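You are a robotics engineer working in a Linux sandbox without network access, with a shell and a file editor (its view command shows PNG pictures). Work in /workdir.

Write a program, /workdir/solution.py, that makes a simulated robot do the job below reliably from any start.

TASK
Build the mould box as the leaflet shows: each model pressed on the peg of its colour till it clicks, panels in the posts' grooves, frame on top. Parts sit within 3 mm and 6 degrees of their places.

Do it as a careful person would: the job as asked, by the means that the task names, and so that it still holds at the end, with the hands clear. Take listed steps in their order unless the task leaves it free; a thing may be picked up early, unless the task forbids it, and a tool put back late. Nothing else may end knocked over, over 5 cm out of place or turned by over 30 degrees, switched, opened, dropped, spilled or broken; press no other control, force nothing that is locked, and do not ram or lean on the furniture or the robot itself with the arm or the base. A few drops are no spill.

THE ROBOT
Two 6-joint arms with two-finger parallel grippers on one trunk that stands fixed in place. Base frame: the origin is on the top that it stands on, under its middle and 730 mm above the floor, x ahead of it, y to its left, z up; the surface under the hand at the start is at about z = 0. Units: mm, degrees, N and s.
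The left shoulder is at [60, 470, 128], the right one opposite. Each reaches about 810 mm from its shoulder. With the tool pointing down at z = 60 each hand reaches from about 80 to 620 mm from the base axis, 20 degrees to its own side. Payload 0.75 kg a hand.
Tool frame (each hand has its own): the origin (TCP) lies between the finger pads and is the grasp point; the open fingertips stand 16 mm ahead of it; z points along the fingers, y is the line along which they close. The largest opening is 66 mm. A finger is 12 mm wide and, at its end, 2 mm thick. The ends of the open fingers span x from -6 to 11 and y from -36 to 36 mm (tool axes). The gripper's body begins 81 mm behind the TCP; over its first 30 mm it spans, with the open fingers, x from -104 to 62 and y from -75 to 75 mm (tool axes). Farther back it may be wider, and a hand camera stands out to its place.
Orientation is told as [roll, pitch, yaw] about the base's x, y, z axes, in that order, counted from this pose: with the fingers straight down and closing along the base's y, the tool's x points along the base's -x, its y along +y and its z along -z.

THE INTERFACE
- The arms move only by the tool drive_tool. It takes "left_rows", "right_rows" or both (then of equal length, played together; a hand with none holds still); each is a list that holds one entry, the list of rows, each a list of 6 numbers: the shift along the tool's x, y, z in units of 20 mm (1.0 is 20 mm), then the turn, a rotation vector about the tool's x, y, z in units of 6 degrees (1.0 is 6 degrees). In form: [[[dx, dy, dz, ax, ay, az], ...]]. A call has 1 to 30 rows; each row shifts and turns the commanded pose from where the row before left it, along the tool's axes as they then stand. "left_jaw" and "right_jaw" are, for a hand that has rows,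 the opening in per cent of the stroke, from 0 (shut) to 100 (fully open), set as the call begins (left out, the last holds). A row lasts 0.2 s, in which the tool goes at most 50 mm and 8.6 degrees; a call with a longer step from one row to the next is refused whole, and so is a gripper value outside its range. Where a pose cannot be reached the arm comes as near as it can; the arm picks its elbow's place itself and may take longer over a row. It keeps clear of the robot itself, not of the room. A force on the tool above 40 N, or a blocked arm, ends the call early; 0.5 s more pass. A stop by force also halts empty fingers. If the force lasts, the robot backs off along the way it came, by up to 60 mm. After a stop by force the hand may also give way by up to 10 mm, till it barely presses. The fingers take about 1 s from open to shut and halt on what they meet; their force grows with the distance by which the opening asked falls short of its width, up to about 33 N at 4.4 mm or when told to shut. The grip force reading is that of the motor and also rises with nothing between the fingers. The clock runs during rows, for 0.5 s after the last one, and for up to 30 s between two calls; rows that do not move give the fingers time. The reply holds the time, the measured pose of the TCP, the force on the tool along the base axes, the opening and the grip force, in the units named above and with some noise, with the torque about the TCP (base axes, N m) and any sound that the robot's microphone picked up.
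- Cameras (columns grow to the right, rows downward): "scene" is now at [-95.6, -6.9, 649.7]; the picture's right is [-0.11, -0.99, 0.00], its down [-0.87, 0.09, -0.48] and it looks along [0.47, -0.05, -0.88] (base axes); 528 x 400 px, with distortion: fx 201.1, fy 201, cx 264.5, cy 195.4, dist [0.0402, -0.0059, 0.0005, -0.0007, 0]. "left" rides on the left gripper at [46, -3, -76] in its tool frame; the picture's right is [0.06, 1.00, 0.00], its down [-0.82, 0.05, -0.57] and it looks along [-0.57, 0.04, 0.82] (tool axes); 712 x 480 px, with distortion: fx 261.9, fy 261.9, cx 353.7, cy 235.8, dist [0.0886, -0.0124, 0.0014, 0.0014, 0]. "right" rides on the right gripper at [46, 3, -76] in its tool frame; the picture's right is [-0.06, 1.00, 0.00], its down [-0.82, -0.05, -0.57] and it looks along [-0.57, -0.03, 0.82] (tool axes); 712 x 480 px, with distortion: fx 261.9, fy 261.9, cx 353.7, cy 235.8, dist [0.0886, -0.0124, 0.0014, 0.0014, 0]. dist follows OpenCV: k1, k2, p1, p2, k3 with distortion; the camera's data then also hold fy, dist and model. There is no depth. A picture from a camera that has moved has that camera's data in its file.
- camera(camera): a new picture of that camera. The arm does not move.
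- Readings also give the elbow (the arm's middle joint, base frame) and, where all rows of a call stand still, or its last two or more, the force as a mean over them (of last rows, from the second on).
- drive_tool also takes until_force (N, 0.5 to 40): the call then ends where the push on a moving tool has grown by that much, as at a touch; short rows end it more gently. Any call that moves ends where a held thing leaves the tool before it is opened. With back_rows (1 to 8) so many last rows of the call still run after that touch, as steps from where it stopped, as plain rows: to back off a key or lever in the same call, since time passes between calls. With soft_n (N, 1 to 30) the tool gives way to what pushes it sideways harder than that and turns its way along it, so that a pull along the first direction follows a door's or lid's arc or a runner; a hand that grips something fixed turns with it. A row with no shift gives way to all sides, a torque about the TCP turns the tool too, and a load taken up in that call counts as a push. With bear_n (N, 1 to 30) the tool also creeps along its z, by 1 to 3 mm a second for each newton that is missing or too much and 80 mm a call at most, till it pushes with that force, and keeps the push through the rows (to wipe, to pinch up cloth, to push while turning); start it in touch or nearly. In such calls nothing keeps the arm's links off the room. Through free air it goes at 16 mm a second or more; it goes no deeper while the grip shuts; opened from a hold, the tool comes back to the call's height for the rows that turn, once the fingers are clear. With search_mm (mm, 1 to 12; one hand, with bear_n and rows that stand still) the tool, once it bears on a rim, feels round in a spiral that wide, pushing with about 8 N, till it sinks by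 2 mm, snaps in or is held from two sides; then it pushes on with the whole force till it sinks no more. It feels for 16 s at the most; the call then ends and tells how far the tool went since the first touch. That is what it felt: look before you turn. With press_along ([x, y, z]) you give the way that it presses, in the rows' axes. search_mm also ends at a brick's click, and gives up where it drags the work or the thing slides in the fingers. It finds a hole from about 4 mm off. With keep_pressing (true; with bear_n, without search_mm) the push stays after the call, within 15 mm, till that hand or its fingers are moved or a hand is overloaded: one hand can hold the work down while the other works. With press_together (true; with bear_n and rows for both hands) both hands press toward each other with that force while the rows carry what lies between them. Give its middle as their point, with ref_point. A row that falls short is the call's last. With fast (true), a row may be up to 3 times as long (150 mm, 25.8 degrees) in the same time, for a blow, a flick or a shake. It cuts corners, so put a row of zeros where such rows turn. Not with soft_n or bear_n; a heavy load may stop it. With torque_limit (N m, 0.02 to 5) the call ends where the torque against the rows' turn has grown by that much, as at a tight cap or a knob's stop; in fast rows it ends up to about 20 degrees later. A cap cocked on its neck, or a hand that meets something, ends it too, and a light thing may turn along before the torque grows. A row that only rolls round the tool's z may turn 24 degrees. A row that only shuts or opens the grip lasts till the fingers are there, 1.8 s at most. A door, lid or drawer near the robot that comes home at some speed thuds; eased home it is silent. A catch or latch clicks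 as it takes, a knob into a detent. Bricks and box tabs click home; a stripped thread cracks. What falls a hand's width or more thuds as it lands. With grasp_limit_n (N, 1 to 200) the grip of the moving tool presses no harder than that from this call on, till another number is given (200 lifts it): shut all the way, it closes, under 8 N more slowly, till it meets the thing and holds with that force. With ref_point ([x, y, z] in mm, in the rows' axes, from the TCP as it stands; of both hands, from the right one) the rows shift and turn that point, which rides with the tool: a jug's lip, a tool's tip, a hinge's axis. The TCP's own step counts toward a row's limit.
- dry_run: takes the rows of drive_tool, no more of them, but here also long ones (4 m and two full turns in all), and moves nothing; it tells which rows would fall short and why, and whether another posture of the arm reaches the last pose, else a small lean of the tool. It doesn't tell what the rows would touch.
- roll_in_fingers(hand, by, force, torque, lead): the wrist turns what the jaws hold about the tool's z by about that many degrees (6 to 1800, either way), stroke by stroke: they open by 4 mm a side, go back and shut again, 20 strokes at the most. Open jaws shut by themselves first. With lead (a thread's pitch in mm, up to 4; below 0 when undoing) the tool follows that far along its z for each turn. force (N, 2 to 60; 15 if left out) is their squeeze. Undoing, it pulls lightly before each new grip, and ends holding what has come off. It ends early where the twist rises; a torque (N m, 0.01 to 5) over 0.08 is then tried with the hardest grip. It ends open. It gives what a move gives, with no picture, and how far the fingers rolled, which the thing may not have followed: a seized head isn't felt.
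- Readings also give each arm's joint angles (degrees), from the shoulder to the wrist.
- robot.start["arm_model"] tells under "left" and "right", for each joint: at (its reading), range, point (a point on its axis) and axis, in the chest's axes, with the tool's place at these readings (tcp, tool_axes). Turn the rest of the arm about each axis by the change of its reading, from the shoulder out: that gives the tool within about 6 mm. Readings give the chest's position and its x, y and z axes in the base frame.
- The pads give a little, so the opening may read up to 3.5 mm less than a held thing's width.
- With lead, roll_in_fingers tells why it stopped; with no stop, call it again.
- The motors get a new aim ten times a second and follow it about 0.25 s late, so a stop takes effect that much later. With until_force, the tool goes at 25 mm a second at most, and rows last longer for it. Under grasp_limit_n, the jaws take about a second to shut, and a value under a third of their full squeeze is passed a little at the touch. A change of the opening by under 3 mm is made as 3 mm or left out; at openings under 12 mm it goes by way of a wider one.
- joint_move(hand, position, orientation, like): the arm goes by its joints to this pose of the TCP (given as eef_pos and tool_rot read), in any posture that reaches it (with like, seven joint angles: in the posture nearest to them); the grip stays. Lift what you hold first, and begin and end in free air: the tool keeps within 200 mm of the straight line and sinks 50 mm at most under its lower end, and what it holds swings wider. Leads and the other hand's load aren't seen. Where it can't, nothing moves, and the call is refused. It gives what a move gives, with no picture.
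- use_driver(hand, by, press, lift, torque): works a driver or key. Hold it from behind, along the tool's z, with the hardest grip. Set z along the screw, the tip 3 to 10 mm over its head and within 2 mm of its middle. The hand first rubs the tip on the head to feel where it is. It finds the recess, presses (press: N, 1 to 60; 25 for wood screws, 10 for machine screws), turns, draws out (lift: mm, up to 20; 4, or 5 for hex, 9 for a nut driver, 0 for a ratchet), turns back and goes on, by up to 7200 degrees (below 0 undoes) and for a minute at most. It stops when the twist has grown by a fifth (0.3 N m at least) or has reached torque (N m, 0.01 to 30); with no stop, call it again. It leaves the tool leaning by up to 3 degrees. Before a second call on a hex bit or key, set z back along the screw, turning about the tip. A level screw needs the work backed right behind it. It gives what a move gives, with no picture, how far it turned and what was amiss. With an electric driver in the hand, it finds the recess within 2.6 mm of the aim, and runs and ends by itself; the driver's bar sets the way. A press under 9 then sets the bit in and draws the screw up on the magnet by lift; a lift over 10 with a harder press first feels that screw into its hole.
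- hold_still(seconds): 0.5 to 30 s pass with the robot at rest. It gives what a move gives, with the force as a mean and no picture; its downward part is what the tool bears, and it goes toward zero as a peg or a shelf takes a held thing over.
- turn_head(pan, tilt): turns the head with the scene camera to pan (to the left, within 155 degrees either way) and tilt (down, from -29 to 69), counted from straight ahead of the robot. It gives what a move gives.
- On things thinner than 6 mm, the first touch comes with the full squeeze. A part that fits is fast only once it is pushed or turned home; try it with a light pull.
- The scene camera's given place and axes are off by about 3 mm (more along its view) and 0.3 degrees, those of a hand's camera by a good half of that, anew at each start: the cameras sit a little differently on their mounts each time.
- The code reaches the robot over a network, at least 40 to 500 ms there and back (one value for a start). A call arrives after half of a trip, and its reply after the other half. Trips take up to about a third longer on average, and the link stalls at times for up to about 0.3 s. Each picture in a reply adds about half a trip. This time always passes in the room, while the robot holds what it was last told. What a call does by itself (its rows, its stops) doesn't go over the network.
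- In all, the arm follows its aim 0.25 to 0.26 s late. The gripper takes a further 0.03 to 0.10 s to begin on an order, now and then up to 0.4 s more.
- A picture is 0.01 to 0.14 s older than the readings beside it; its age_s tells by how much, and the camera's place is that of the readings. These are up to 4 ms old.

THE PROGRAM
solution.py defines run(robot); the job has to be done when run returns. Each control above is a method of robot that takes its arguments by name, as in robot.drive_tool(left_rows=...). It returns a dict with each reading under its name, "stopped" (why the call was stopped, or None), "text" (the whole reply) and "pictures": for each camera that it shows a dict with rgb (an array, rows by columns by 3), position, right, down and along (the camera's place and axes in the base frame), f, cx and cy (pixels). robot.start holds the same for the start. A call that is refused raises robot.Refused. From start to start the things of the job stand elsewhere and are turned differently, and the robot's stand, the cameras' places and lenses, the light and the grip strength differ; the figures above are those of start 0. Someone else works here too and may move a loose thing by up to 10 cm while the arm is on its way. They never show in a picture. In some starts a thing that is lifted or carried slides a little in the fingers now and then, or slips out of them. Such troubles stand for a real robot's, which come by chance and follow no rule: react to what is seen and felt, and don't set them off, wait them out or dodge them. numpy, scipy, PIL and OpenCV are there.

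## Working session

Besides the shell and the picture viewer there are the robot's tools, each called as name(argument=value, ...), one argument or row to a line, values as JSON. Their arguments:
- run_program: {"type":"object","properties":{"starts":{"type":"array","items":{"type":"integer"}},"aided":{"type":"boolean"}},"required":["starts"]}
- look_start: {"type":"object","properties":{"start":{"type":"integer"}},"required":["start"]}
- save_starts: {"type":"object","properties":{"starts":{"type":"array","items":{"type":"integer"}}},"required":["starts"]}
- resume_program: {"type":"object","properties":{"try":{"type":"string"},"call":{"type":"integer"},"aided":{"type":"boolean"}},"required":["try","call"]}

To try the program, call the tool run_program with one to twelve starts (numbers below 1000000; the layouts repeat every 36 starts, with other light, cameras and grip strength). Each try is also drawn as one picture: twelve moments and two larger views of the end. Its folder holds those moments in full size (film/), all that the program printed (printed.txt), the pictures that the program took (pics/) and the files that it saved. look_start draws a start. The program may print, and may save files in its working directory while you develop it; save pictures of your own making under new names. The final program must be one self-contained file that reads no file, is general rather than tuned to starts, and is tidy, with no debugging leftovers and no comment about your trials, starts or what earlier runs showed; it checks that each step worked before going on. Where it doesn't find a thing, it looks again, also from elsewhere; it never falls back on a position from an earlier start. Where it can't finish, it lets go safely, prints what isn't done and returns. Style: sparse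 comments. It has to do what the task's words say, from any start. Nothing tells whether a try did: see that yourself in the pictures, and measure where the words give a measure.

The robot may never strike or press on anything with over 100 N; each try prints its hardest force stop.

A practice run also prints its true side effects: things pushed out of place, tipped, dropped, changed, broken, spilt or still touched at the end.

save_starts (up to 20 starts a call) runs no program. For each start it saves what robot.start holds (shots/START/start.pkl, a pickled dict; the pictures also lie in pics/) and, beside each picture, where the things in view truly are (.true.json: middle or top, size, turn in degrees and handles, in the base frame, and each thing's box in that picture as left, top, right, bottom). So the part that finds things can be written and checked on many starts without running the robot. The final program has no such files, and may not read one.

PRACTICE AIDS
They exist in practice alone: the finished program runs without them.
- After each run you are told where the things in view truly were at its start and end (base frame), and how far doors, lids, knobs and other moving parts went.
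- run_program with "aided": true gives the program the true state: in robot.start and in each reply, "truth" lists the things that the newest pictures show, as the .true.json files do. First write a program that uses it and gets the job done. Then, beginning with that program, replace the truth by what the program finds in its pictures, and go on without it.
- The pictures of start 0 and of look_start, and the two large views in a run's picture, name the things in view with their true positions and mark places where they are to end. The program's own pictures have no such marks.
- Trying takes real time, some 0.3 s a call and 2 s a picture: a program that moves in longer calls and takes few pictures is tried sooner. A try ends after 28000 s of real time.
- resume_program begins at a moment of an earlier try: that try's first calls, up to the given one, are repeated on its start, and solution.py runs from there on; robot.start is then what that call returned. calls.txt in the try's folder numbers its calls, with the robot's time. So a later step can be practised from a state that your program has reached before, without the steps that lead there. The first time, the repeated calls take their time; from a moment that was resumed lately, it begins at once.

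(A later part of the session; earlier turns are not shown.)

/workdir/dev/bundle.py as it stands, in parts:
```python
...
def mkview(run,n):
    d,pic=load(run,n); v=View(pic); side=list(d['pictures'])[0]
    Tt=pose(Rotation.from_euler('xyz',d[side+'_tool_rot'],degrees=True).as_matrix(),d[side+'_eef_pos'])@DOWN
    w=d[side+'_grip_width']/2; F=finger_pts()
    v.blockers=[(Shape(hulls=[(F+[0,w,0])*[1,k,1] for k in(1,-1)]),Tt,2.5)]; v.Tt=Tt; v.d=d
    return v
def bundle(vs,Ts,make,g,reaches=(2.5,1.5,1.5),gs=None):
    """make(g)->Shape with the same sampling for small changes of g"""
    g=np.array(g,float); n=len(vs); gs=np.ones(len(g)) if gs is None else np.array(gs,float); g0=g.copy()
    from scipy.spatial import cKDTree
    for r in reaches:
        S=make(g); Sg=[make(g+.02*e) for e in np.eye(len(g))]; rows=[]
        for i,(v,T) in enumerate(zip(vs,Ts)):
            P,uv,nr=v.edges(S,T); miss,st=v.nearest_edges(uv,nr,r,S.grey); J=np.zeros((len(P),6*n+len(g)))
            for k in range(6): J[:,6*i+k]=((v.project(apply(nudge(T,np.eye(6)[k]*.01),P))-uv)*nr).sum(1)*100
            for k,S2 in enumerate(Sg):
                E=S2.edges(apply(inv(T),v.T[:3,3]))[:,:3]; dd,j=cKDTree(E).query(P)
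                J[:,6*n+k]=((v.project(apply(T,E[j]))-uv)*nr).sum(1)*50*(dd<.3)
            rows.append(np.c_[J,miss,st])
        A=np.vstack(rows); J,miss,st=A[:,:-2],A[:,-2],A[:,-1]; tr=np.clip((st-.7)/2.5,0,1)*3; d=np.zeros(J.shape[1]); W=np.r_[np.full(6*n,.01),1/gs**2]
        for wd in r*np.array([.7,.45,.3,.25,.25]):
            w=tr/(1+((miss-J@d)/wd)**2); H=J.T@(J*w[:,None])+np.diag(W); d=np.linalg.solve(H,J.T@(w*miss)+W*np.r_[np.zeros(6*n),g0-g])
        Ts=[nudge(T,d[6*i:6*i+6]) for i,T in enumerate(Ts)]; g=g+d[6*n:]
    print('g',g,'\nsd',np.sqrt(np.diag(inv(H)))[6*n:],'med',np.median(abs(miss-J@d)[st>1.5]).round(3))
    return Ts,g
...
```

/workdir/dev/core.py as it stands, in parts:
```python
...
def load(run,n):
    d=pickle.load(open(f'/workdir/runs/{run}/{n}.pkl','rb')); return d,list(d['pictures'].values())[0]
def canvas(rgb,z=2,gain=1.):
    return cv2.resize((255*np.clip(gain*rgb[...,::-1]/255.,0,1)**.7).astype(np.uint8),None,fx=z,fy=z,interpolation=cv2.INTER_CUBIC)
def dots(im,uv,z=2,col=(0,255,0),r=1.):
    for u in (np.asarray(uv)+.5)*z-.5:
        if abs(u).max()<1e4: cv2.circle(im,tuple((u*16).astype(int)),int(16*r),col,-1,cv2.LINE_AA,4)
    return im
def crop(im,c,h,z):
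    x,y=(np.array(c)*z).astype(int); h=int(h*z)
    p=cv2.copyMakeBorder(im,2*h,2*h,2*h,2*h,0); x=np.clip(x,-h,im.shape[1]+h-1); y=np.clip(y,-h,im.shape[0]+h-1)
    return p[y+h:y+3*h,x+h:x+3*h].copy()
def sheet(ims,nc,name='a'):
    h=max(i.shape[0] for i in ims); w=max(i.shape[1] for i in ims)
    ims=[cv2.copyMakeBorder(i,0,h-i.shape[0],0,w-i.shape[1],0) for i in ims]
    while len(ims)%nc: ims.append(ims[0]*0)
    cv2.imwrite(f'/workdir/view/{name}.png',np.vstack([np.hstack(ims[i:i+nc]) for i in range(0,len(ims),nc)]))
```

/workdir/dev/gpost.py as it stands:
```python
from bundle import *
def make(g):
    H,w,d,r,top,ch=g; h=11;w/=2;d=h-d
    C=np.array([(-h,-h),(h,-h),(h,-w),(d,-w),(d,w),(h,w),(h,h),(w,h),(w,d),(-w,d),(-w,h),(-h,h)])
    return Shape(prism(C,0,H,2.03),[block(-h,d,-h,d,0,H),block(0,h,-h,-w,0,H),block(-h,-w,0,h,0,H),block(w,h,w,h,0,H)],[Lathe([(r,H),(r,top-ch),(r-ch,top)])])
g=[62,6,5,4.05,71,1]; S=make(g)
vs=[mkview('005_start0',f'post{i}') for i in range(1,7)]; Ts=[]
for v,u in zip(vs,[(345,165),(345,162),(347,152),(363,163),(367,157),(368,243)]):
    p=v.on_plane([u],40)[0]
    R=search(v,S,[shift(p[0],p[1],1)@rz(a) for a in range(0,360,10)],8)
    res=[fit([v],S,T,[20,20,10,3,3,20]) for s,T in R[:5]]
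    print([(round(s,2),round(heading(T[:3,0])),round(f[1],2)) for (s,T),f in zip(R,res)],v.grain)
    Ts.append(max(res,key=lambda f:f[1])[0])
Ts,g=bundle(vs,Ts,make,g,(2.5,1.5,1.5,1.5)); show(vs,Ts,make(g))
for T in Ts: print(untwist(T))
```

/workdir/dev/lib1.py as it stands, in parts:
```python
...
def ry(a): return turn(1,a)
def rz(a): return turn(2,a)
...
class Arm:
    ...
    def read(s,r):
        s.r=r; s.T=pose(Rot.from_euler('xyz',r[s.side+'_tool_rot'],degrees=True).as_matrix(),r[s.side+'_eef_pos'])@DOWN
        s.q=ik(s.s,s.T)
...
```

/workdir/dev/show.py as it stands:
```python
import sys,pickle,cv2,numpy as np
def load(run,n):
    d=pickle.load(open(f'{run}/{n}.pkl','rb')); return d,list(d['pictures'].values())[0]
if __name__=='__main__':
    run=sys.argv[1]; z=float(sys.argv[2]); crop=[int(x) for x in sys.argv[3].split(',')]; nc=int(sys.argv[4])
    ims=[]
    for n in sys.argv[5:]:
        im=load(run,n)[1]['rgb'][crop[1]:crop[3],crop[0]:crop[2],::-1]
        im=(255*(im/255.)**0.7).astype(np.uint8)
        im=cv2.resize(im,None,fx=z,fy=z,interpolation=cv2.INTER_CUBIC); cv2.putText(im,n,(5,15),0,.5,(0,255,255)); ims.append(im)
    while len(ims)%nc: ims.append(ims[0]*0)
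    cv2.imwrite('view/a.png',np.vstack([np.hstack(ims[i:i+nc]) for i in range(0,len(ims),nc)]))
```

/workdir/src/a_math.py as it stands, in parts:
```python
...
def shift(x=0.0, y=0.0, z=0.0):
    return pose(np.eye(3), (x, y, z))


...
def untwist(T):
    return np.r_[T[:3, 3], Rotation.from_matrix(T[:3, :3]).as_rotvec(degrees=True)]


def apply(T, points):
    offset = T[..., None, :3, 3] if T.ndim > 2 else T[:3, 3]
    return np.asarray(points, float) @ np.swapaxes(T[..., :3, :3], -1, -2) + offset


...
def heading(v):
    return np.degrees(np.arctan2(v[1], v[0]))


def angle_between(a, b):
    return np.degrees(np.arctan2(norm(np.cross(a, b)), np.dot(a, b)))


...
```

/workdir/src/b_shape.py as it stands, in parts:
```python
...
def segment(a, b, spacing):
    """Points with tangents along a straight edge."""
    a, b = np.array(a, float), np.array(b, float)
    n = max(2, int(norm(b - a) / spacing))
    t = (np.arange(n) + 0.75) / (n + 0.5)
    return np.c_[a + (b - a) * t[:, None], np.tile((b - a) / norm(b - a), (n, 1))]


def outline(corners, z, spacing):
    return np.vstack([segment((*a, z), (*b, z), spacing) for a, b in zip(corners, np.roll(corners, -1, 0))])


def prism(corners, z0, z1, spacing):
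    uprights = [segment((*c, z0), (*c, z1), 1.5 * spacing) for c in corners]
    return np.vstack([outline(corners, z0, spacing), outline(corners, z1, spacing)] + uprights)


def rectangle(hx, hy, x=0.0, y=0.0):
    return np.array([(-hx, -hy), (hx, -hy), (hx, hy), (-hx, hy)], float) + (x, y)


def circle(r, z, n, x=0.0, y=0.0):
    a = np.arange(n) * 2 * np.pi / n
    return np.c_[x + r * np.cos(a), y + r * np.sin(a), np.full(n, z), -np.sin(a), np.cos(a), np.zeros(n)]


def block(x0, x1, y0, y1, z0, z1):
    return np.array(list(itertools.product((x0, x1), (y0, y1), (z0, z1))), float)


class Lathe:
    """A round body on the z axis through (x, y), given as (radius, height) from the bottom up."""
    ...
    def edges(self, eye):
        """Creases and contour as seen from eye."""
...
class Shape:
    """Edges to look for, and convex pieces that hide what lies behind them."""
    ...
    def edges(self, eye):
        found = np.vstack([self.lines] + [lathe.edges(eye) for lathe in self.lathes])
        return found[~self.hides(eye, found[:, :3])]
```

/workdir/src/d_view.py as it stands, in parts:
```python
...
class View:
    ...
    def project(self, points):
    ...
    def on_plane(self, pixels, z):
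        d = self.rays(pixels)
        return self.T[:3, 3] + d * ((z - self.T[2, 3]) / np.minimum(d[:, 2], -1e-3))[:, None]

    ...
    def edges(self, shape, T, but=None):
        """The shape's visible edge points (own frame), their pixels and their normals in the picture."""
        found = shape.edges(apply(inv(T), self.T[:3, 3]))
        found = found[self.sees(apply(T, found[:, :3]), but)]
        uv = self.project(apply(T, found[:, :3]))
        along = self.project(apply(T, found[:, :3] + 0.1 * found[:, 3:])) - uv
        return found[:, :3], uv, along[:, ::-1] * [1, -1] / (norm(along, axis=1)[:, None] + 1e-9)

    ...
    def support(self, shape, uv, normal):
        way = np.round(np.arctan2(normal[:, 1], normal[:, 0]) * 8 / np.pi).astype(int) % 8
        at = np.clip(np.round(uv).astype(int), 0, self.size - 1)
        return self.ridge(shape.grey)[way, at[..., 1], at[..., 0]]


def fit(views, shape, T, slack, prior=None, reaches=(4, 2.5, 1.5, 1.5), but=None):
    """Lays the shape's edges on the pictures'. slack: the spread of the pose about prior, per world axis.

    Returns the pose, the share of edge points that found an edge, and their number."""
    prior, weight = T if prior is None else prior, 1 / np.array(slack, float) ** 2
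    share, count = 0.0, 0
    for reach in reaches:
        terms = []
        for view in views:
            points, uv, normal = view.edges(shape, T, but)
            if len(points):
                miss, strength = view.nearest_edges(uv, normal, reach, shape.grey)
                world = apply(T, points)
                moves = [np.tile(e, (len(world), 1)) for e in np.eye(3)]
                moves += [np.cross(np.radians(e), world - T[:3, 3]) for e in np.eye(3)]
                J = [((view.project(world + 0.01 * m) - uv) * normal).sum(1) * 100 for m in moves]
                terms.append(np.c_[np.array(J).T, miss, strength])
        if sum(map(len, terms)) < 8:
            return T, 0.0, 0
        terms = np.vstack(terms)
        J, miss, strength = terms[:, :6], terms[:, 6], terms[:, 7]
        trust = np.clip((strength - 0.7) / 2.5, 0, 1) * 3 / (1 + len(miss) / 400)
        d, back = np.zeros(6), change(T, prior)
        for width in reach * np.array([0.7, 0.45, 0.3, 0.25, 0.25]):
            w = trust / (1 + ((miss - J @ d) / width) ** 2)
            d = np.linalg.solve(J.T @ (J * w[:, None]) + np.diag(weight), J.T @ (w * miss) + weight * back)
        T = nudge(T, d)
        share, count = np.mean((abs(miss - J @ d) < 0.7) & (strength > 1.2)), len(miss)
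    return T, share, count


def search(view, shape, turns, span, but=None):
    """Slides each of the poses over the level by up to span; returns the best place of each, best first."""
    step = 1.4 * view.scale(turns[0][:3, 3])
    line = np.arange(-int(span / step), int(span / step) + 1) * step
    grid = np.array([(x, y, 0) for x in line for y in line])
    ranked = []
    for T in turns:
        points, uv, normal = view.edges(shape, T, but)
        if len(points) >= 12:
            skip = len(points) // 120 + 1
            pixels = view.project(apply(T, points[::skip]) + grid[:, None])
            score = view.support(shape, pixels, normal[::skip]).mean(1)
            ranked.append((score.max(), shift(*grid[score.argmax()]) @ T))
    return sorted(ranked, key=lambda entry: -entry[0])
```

View /workdir/view/a.png

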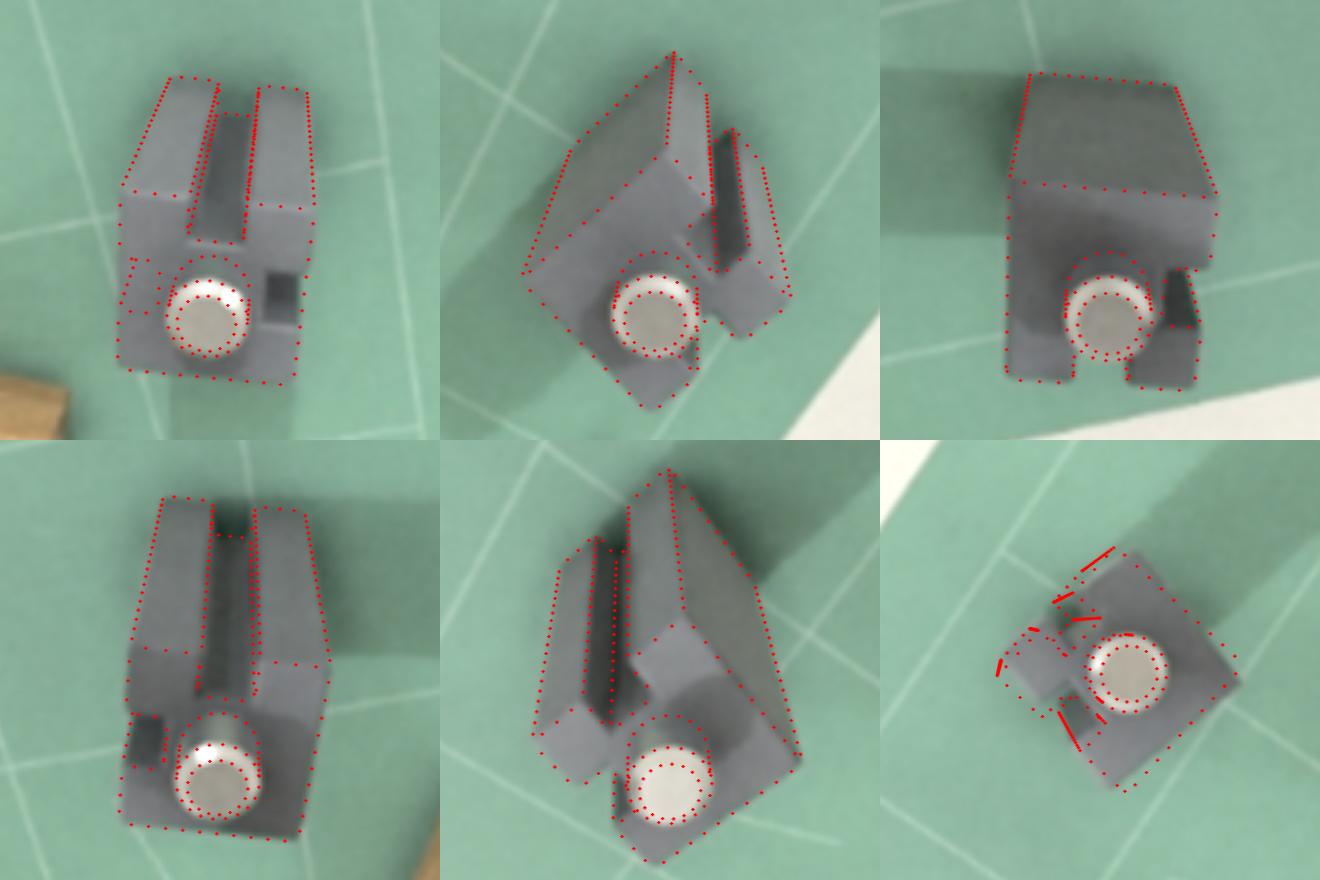

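```bash
cd /workdir; python3 - <<'E'
import re
p='src/b_shape.py'; s=open(p).read()
s=s.replace('"""Points with tangents along a straight edge."""','"""Points along a straight edge, each with the piece of edge that it stands for."""')
s=s.replace("np.tile((b - a) / norm(b - a), (n, 1))]","np.tile((b - a) / n, (n, 1))]")
s=s.replace("""    a = np.arange(n) * 2 * np.pi / n
    return np.c_[x + r * np.cos(a), y + r * np.sin(a), np.full(n, z), -np.sin(a), np.cos(a), np.zeros(n)]""","""    step = 2 * np.pi / n
    c, s = r * np.cos(np.arange(n) * step), r * np.sin(np.arange(n) * step)
    return np.c_[x + c, y + s, np.full(n, z), -s * step, c * step, np.zeros(n)]""")
open(p,'w').write(s)
p='src/d_view.py'; s=open(p).read()
s=s.replace('''        """The shape's visible edge points (own frame), their pixels and their normals in the picture."""''','''        """The shape's visible edge points (own frame), with their pixels, normals and lengths in the picture."""''')
s=s.replace("""        return found[:, :3], uv, along[:, ::-1] * [1, -1] / (norm(along, axis=1)[:, None] + 1e-9)""","""        length = norm(along, axis=1) + 1e-9
        return found[:, :3], uv, along[:, ::-1] * [1, -1] / length[:, None], np.minimum(10 * length, 8)""")
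s=s.replace("""            points, uv, normal = view.edges(shape, T, but)
            if len(points):""","""            points, uv, normal, length = view.edges(shape, T, but)
            if len(points):""")
s=s.replace("np.c_[np.array(J).T, miss, strength])","np.c_[np.array(J).T, miss, strength, length])")
s=s.replace("""        J, miss, strength = terms[:, :6], terms[:, 6], terms[:, 7]
        trust = np.clip((strength - 0.7) / 2.5, 0, 1) * 3 / (1 + len(miss) / 400)""","""        J, (miss, strength, length) = terms[:, :6], terms[:, 6:].T
        trust = np.clip((strength - 0.7) / 2.5, 0, 1) * length / (1 + length.sum() / 1500)""")
s=s.replace("""        share, count = np.mean((abs(miss - J @ d) < 0.7) & (strength > 1.2)), len(miss)
    return T, share, count""","""        met = np.clip(strength - 0.6, 0, 1) * np.exp(-((miss - J @ d) / 0.9) ** 2)
    return Fit(T, met @ length / length.sum(), length.sum())""")
s=s.replace("""    share, count = 0.0, 0
""","").replace("return T, 0.0, 0","return Fit(T, 0.0, 0.0)")
s=s.replace('''per world axis.

    Returns the pose, the share of edge points that found an edge, and their number."""''','''per world axis."""''')
s=s.replace('''def fit(views''','''class Fit:
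    """A pose, the share of the expected edges that the pictures show there, and their length in pixels."""

    def __init__(self, T, share, length):
        self.T, self.share, self.length = T, share, length
        self.evidence = (share - 0.3) * length


def fit(views''')
s=s.replace("""        points, uv, normal = view.edges(shape, T, but)
        if len(points) >= 12:
            skip = len(points) // 120 + 1""","""        points, uv, normal, length = view.edges(shape, T, but)
        if len(points) >= 12:
            skip = int(2 * len(points) / min(length.sum(), 400)) + 1""")
s=s.replace("score = view.support(shape, pixels, normal[::skip]).mean(1)","score = view.support(shape, pixels, normal[::skip]) @ length[::skip] * skip")
open(p,'w').write(s)
p='dev/bundle.py'; s=open(p).read()
s=s.replace("P,uv,nr=v.edges(S,T);","P,uv,nr,ln=v.edges(S,T);").replace("np.c_[J,miss,st])","np.c_[J,miss,st,ln])").replace("J,miss,st=A[:,:-2],A[:,-2],A[:,-1]; tr=np.clip((st-.7)/2.5,0,1)*3","J,miss,st=A[:,:-3],A[:,-3],A[:,-2]; tr=np.clip((st-.7)/2.5,0,1)*A[:,-1]")
open(p,'w').write(s)
p='dev/gpost.py'; s=open(p).read()
s=s.replace("(round(s,2),round(heading(T[:3,0])),round(f[1],2))","(round(s),round(heading(f.T[:3,0])),round(f.share*100),round(f.evidence))").replace("key=lambda f:f[1])[0]","key=lambda f:f.evidence).T").replace("g=[62,6,5,4.05,71,1]","g=[62,6.4,5,4.45,71,1.2]")
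open(p,'w').write(s)
E
cd dev; time python3 gpost.py
```

```text
[(347, 71, 68, 245), (326, 161, 54, 158), (229, -18, 68, 187), (221, 71, 71, 260), (213, 161, 62, 209)] 2.5668051
[(298, 71, 82, 328), (264, 161, 68, 266), (248, 161, 68, 267), (239, 71, 82, 329), (225, -19, 75, 252)] 2.6563246
[(280, 71, 84, 278), (238, -19, 76, 242), (222, 161, 66, 220), (194, -109, 59, 180), (193, 71, 84, 277)] 2.5511029
[(392, 71, 76, 316), (294, -19, 71, 279), (291, 161, 77, 241), (285, 71, 77, 308), (233, -109, 71, 204)] 2.5497227
[(332, -18, 66, 291), (302, 72, 78, 347), (262, -19, 57, 209), (253, 72, 78, 347), (251, -1, 37, 56)] 2.6038876
[(272, 70, 78, 208), (257, -20, 69, 166), (257, 159, 70, 174), (241, -110, 62, 134), (186, 160, 69, 165)] 2.5072389
g [62.38  6.52  4.75  4.55 71.69  1.27] 
sd [0.54 0.05 0.05 0.02 0.58 0.04] med 0.231
[214.05 318.04  -1.97  -1.87  -2.58  71.27]
[214.81 317.75  -3.74  -1.98  -2.07  71.06]
[214.83 317.21  -2.48  -2.53  -2.69  71.09]
[214.69 318.33  -2.92  -1.69  -3.16  71.29]
[215.11 318.31  -3.33  -1.91  -3.57  71.82]
[206.67 307.59  -1.32  -2.04  -0.37  69.63]
real	0m3.812s
user	0m3.858s
sys	0m0.615s
```

```bash
cd /workdir; cat > dev/gmodel.py <<'E'
from bundle import *
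def cen(rgb,col):
    h=cv2.cvtColor(rgb/255,cv2.COLOR_RGB2HSV); H,S=h[...,0],h[...,1]
    m={'r':((H<9)|(H>340))&(S>.45),'y':(H>38)&(H<62)&(S>.45),'p':(H>255)&(H<300)&(S>.25)}[col]&(h[...,2]>.12)
    n,l,st,ce=cv2.connectedComponentsWithStats(m.astype(np.uint8)); return ce[1+np.argmax(st[1:,4])]
M={'r':([('005_start0',f'buoy{i}') for i in range(3)],[(8,0),(8,9.5),(12,13),(12.5,16),(12,19),(7,22.5),(3.2,33.5),(4.2,34.5),(3,39)],12.5,90),
'y':([('005_start0',f'cap{i}') for i in range(3)]+[('008_start16',f'capstan{i}') for i in range(4)],[(8,0),(8,9.5),(12,9.5),(12,13.5),(8,15.5),(6.3,21.5),(7.5,28),(11,30),(11.3,33),(7,36)],12,93),
'p':([('005_start0','cask0')]+[('008_start16',f'cask{i}') for i in range(4)],[(8,0),(8,9),(9.7,9.5),(11.5,16),(12,22),(11.5,28),(10,35)],11,79)}
allims=[]
for c,(names,prof,z,tilt) in M.items():
    def make(g): return Shape(lathes=[Lathe(np.reshape(g,(-1,2)))],grey=.4)
    g=np.ravel(prof).astype(float); S=make(g); vs=[mkview(*n) for n in names]; Ts=[]
    for v in vs:
        p=v.on_plane([cen(v.rgb,c)],z)[0]
        R=search(v,S,[shift(*p)@rz(a)@ry(tilt)@shift(z=-18) for a in range(0,360,12)],6)
        res=[fit([v],S,T,[20,20,10,5,5,20]) for s,T in R[:4]]
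        print([(round(s),round(heading(f.T[:3,2])),round(f.share*100),round(f.evidence)) for (s,T),f in zip(R,res)])
        Ts.append(max(res,key=lambda f:f.evidence).T)
    gs=np.ones(len(g)); gs[1]=gs[-1]=.01; gs[0]=gs[2]=.1
    Ts,g=bundle(vs,Ts,make,g,(2.5,1.5,1.5,1.5),gs); S=make(g)
    print([tuple(x) for x in g.reshape(-1,2).round(1).tolist()])
    for T in Ts: print(apply(T,S.middle),angle_between(T[:3,2],[0,0,1]).round(1))
    allims+=[crop(dots(canvas(v.rgb,3.5),v.edges(S,T)[1],3.5,(255,0,0)),v.project(apply(T,S.middle)),52,3.5) for v,T in zip(vs,Ts)]
sheet(allims,4)
E
cd dev; time python3 gmodel.py
```

```text
[(262, 36, 61, 136), (102, 36, 61, 138), (99, 34, 42, 53), (99, -144, 34, 19)]
[(214, 36, 66, 137), (97, 36, 65, 136), (91, 36, 66, 138), (82, 105, 22, -33)]
[(215, 35, 67, 130), (102, -144, 39, 31), (101, 35, 67, 130), (99, 35, 68, 132)]
g [ 7.96  0.    8.05  8.96 12.32 11.96 13.13 15.72 12.14 19.22  7.01 22.11  3.55 32.92  4.44 34.06  2.96 39.  ] 
sd [0.06 0.01 0.06 0.08 0.11 0.08 0.1  0.37 0.13 0.1  0.1  0.11 0.1  0.18 0.12 0.15 0.15 0.01] med 0.148
[(8.0, 0.0), (8.1, 9.0), (12.3, 12.0), (13.1, 15.7), (12.1, 19.2), (7.0, 22.1), (3.5, 32.9), (4.4, 34.1), (3.0, 39.0)]
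[ 186.88 -232.2    12.38] 93.0
[ 185.07 -230.6    11.57] 92.3
[ 185.76 -234.14   11.19] 92.5
[(311, -38, 59, 170), (152, -37, 57, 158), (151, -38, 59, 170), (114, 138, 30, 2)]
[(328, -39, 56, 165), (159, -38, 50, 124), (145, 141, 44, 79), (144, -39, 57, 170)]
[(280, -38, 66, 196), (143, -38, 67, 199), (135, 143, 29, -8), (112, -133, 24, -35)]
[(255, -139, 68, 193), (233, -139, 68, 193), (129, 42, 41, 56), (119, 40, 42, 61)]
[(180, -138, 65, 169), (168, -138, 65, 166), (89, 130, 20, -47), (86, 45, 34, 26)]
[(184, -138, 69, 171), (178, -138, 69, 169), (117, 44, 41, 57), (78, 131, 20, -46)]
[(196, -138, 63, 161), (193, -138, 63, 163), (126, 43, 39, 45), (108, 41, 42, 59)]
g [ 8.03 -0.    8.09  9.02 12.01  9.   12.   13.15  8.17 15.21  6.17 22.05  7.08 28.1  11.37 30.09 11.44 34.24  5.65 36.  ] 
sd [0.06 0.01 0.06 0.07 0.08 0.06 0.07 0.06 0.08 0.09 0.07 0.26 0.09 0.11 0.12 0.11 0.12 0.12 0.49 0.01] med 0.167
[(8.0, -0.0), (8.1, 9.0), (12.0, 9.0), (12.0, 13.2), (8.2, 15.2), (6.2, 22.1), (7.1, 28.1), (11.4, 30.1), (11.4, 34.2), (5.6, 36.0)]
[ 174.96 -301.15    9.28] 94.7
[ 175.73 -297.99    9.51] 94.4
[ 172.71 -296.9     9.65] 94.5
[ 234.44 -171.89   11.88] 95.4
[ 235.53 -171.     12.25] 94.7
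[ 236.03 -174.2     8.99] 94.8
[ 234.54 -170.23   12.07] 95.2
[(78, -66, 81, 82), (71, -66, 82, 84), (65, 162, 58, 43), (63, -66, 82, 83)]
[(164, 109, 69, 123), (102, 109, 69, 122), (96, 109, 70, 125), (90, -71, 42, 45)]
[(171, 109, 75, 148), (98, 109, 73, 125), (85, 109, 73, 124), (77, -74, 54, 71)]
[(155, 109, 78, 144), (95, 109, 79, 145), (80, 109, 78, 144), (80, -71, 56, 68)]
[(156, 109, 62, 101), (87, 109, 65, 114), (78, -82, 35, 14), (78, 109, 65, 112)]
g [ 7.99  0.    8.04  9.31 10.01  9.51 11.85 16.78 12.11 22.01 11.94 27.13  9.98 35.  ] 
sd [0.07 0.01 0.08 0.33 0.12 0.13 0.17 0.72 0.11 0.92 0.14 0.67 0.14 0.01] med 0.195
[(8.0, 0.0), (8.0, 9.3), (10.0, 9.5), (11.9, 16.8), (12.1, 22.0), (11.9, 27.1), (10.0, 35.0)]
[165.22  40.76   1.56] 79.5
[ 179.8  -186.88   12.16] 74.0
[ 181.24 -186.64   11.99] 80.7
[ 182.24 -190.78    9.15] 81.6
[ 180.68 -185.74   11.21] 78.6
real	0m12.534s
user	0m13.555s
sys	0m0.694s
```

View /workdir/view/a.png

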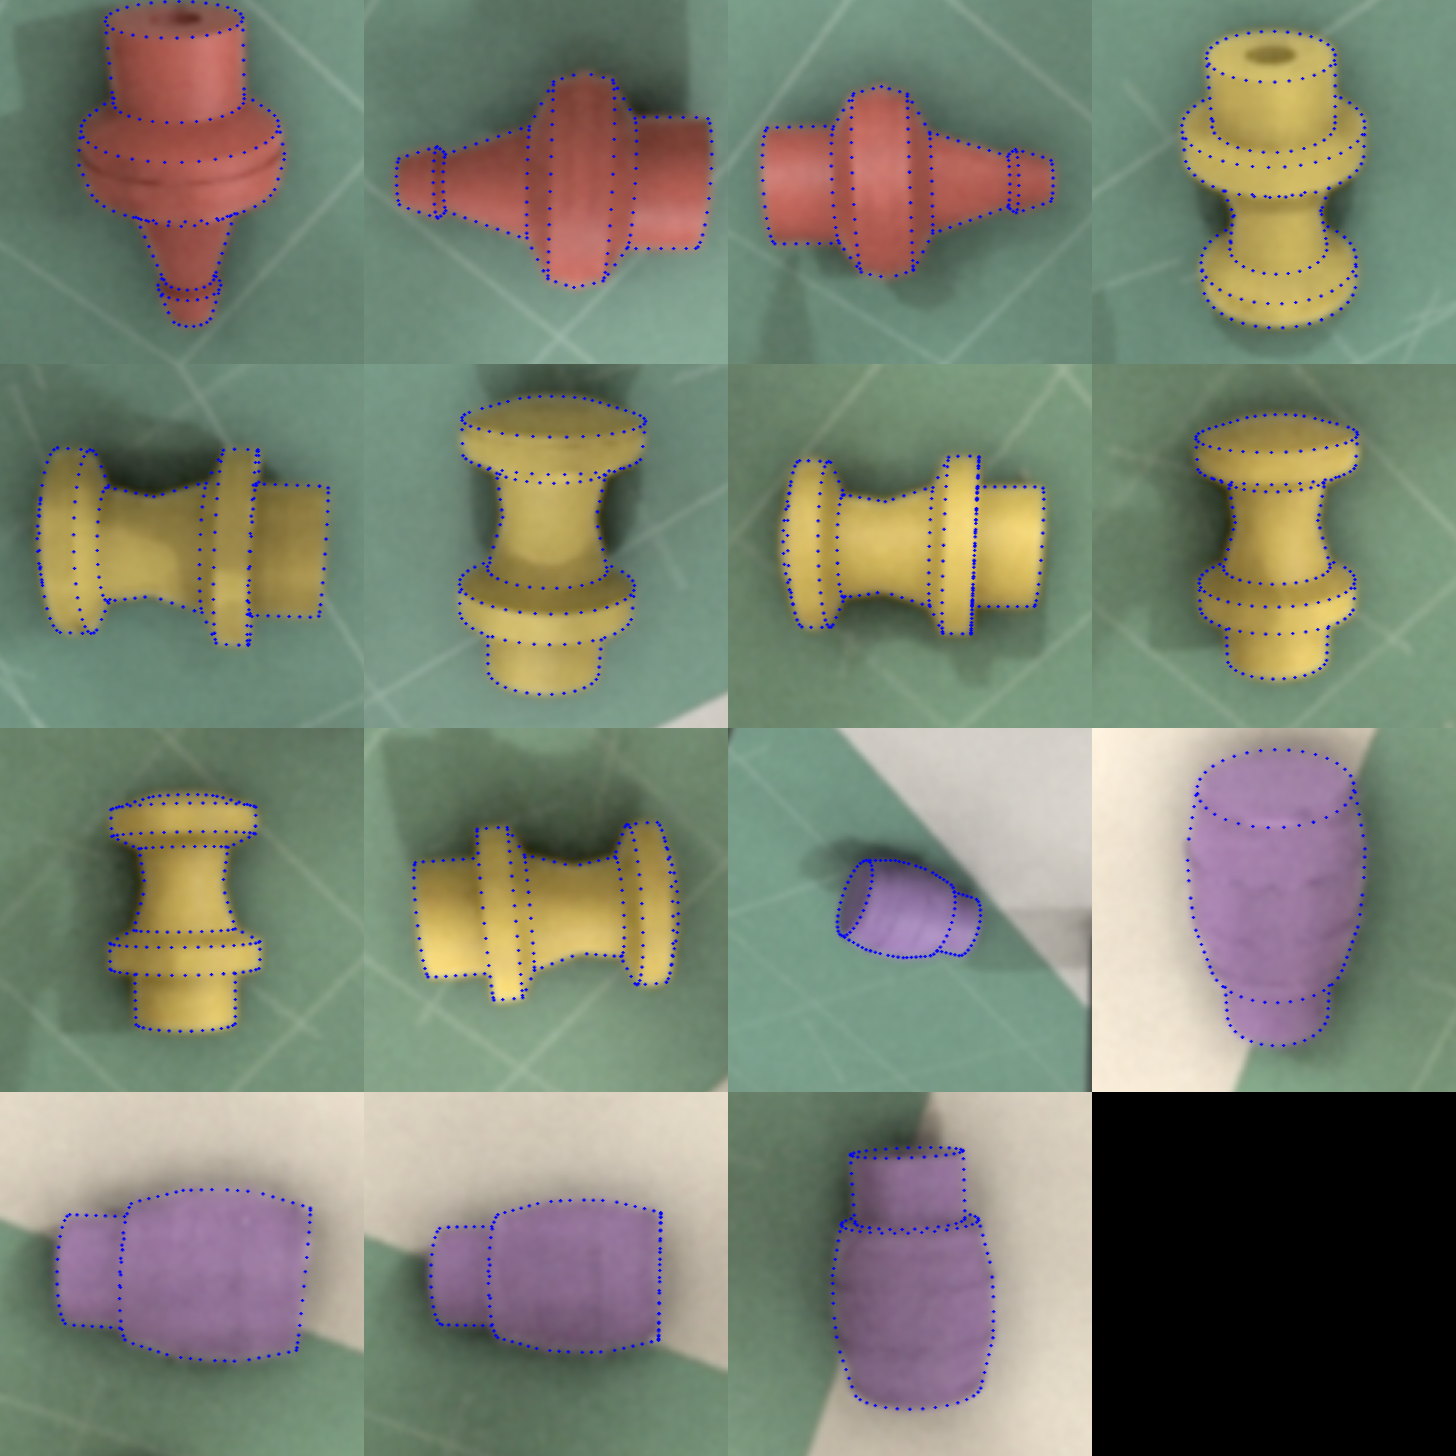

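```bash
cd /workdir; python3 dev/show.py runs/005_start0 1 0,0,712,400 2 frame0 frame1 pan0 pan1 base0 base2 base3 leaf0
```

```text
(no output)
```

View /workdir/view/a.png

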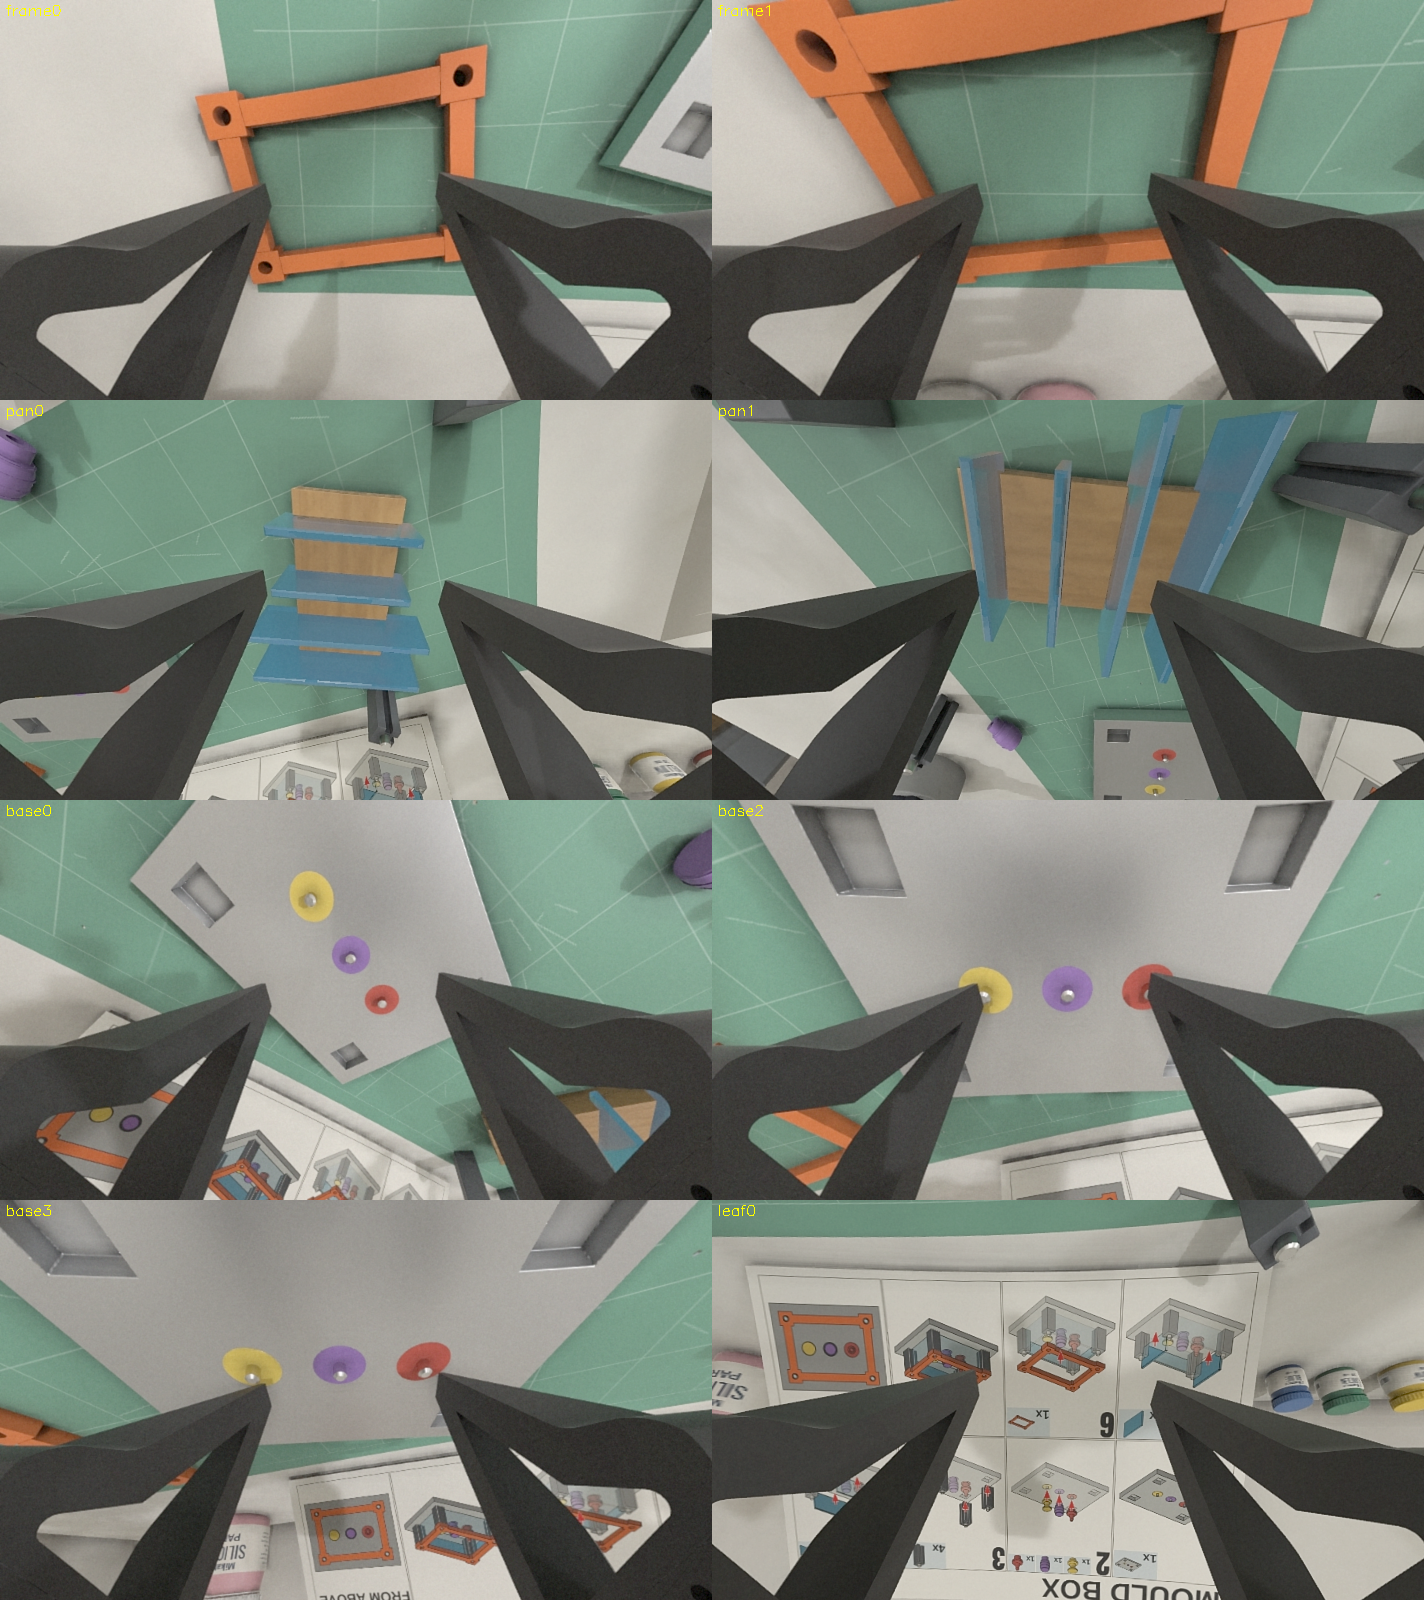

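```bash
cd /workdir; cat > dev/grest.py <<'E'
from bundle import *
CORN=[(a*70,b*50) for a,b in((-1,-1),(1,-1),(1,1),(-1,1))]
ims=[]
def do(names,make,g,T0,gs=None,span=14,yaws=range(-8,9,2)):
    S=make(g); vs=[mkview('005_start0',n) for n in names]; Ts=[]
    for v in vs:
        R=search(v,S,[T0@rz(a) for a in yaws],span)
        res=[fit([v],S,T,[20,20,10,5,5,20],reaches=(12,8,6,4,2.5,1.5)) for s,T in R[:4]]
        f=max(res,key=lambda f:f.evidence); Ts.append(f.T); print(round(f.share,2),round(f.length),untwist(f.T))
    Ts,g=bundle(vs,Ts,make,g,(4,2.5,1.5,1.5,1.5),gs); S=make(g)
    return [dots(canvas(v.rgb,1.25),v.edges(S,T)[1],1.25,(255,0,0),.7)[:400] for v,T in zip(vs,Ts)]
def frame(g):
    b,w,z0,z1,r,H=g; L=[];Hs=[]
    for x,y in CORN: L+=[prism(rectangle(b,b,x,y),0,H,4.1),circle(r,H,16,x,y)]; Hs.append(block(x-b,x+b,y-b,y+b,0,H))
    for hx,hy,x,y in((58,w,0,50),(58,w,0,-50),(w,38,70,0),(w,38,-70,0)): L+=[outline(rectangle(hx,hy,x,y),z,5.1) for z in (z0,z1)]; Hs.append(block(x-hx,x+hx,y-hy,y+hy,z0,z1))
    return Shape(np.vstack(L),Hs,grey=.5)
ims+=do(['frame0','frame1'],frame,[12,7,1,9,5,11],shift(349,-316,1)@rz(-82),[1,1,2,2,1,1])
def base(g):
    t,hs,d,r,h,ch=g; L=[prism(rectangle(95,75),-t,0,5.1)]+[prism(rectangle(hs,hs,x,y),-d,0,2.55) for x,y in CORN]+[circle(12,.4,28,x) for x in(-38,0,38)]
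    Hs=[block(-70+hs,70-hs,-75,75,-t,0),block(-95,95,-50+hs,50-hs,-t,0),block(-95,95,-75,75,-t,-d)]+[block(-95,95,k*75,k*(50+hs),-t,0) for k in(1,-1)]+[block(k*95,k*(70+hs),-75,75,-t,0) for k in(1,-1)]
    return Shape(np.vstack(L),Hs,[Lathe([(r,.4),(r,h-ch),(r-ch,h)],x) for x in(-38,0,38)])
ims+=do([f'base{i}' for i in range(6)],base,[13,11.5,9,2.95,9,.9],shift(295,-51,14)@rz(-107),[2,1,2,1,2,.5])[:4]
def rack(g):
    ls,ll,t,z0,z1,bx,by,bz,p=g; L=[prism(rectangle(bx,by),0,bz,5.1)]; Hs=[block(-bx,bx,-by,by,0,bz)]
    for k,l in zip((-1.5,-.5,.5,1.5),(ls,ls,ll,ll)): L.append(prism(rectangle(l,t,0,k*p),z0,z1,5.1)); Hs.append(block(-l,l,k*p-t,k*p+t,z0,z1))
    return Shape(np.vstack(L),Hs,grey=.5)
ims+=do(['pan0','pan1'],rack,[43.5,63.5,2.5,8,60,36,72,22,36],shift(295,223,1)@rz(-115),[1,1,1,1,1,.3,.3,1,.1])
sheet(ims,2)
E
cd dev; time python3 grest.py; python3 - <<'E'
import json
for t in json.load(open('/workdir/shots/0/pics/000_scene.true.json'))['things']: print({k:v for k,v in t.items() if k not in('box',)})
E
```

```text
0.65 2036 [ 344.48 -318.62    2.71   -0.9     2.36  -85.01]
0.61 1408 [ 348.51 -320.97   -0.6    -1.25    2.33  -85.85]
g [11.88  6.97  0.18 10.48  5.28 10.5 ] 
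sd [0.02 0.01 0.19 0.18 0.03 0.18] med 0.14
0.85 1562 [ 296.23  -63.26   15.26   -3.55    1.51 -109.8 ]
0.81 1462 [ 298.5   -61.74   15.28   -3.65    1.35 -110.1 ]
0.82 1799 [ 298.75  -64.43   15.49   -3.37    1.46 -110.07]
0.81 1570 [ 303.4   -68.69   14.72   -2.16    0.91 -111.08]
0.85 1584 [ 295.77  -65.06   15.46   -3.39    1.22 -110.11]
0.84 2162 [ 294.84  -57.5    14.58   -3.76    3.21 -109.05]
g [13.   11.51  9.59  2.96  7.3   1.26] 
sd [2.   0.01 0.04 0.02 0.06 0.04] med 0.125
0.87 1822 [ 299.79  213.71   -0.33    2.96   -2.15 -116.15]
0.84 2002 [ 299.87  215.66   -2.07    2.99   -2.09 -116.39]
g [43.64 63.67  2.48  8.89 58.66 35.94 72.08 21.92 36.  ] 
sd [0.11 0.15 0.01 0.44 0.42 0.09 0.17 0.41 0.08] med 0.113
{'name': 'mould base', 'centre': [295.0, -51.0, 12.0], 'size': [190.0, 150.0, 23.0], 'yaw': -107.0, 'tilt': 0, 'foot_top_z': [0.0, 23.0]}
{'name': 'corner post', 'centre': [412.0, 218.0, 36.0], 'size': [22.0, 22.0, 71.0], 'yaw': -131.0, 'tilt': 0, 'foot_top_z': [0.0, 71.0]}
{'name': 'corner post', 'centre': [104.0, 114.0, 36.0], 'size': [22.0, 22.0, 71.0], 'yaw': 111.0, 'tilt': 0, 'foot_top_z': [0.0, 71.0]}
{'name': 'corner post', 'centre': [209.0, 325.0, 36.0], 'size': [22.0, 22.0, 71.0], 'yaw': -107.0, 'tilt': 0, 'foot_top_z': [0.0, 71.0]}
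{'name': 'corner post', 'centre': [428.0, 334.0, 36.0], 'size': [22.0, 22.0, 71.0], 'yaw': -104.0, 'tilt': 0, 'foot_top_z': [0.0, 71.0]}
{'name': 'short side panel', 'centre': [246.0, 246.0, 34.0], 'size': [87.0, 5.0, 52.0], 'yaw': -115.0, 'tilt': 0, 'foot_top_z': [8.0, 60.0]}
{'name': 'short side panel', 'centre': [278.0, 231.0, 34.0], 'size': [87.0, 5.0, 52.0], 'yaw': -115.0, 'tilt': 0, 'foot_top_z': [8.0, 60.0]}
{'name': 'long side panel', 'centre': [311.0, 216.0, 34.0], 'size': [127.0, 5.0, 52.0], 'yaw': -115.0, 'tilt': 0, 'foot_top_z': [8.0, 60.0]}
{'name': 'long side panel', 'centre': [344.0, 201.0, 34.0], 'size': [127.0, 5.0, 52.0], 'yaw': -115.0, 'tilt': 0, 'foot_top_z': [8.0, 60.0]}
{'name': 'tie frame', 'centre': [349.0, -316.0, 6.0], 'size': [164.0, 124.0, 11.0], 'yaw': -82.0, 'tilt': 0, 'foot_top_z': [0.0, 11.0]}
{'name': 'model buoy', 'centre': [184.0, -221.0, 13.0], 'size': [25.0, 25.0, 39.0], 'yaw': 39.0, 'tilt': 90, 'foot_top_z': [0.0, 25.0]}
{'name': 'model cask', 'centre': [149.0, 61.0, 11.0], 'size': [24.0, 24.0, 35.0], 'yaw': 116.0, 'tilt': 79, 'foot_top_z': [-4.0, 26.0]}
{'name': 'model capstan', 'centre': [175.0, -289.0, 12.0], 'size': [24.0, 24.0, 36.0], 'yaw': -34.0, 'tilt': 93, 'foot_top_z': [-1.0, 25.0]}
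{'name': 'mould box leaflet', 'centre': [555.0, 44.0, 133.0], 'size': [420.0, 193.0, 265.0], 'yaw': -92.0, 'tilt': 0, 'foot_top_z': [0.0, 265.0]}
{'name': 'slotted block', 'centre': [295.0, 223.0, 11.0], 'size': [72.0, 144.0, 22.0], 'yaw': -115.0, 'tilt': 0, 'foot_top_z': [0.0, 22.0]}
{'name': 'silicone tub', 'centre': [600.0, -320.0, 65.0], 'size': [82.0, 82.0, 130.0], 'yaw': -90.0, 'tilt': 0, 'foot_top_z': [0.0, 130.0]}
real	0m8.191s
user	0m8.412s
sys	0m0.579s
```

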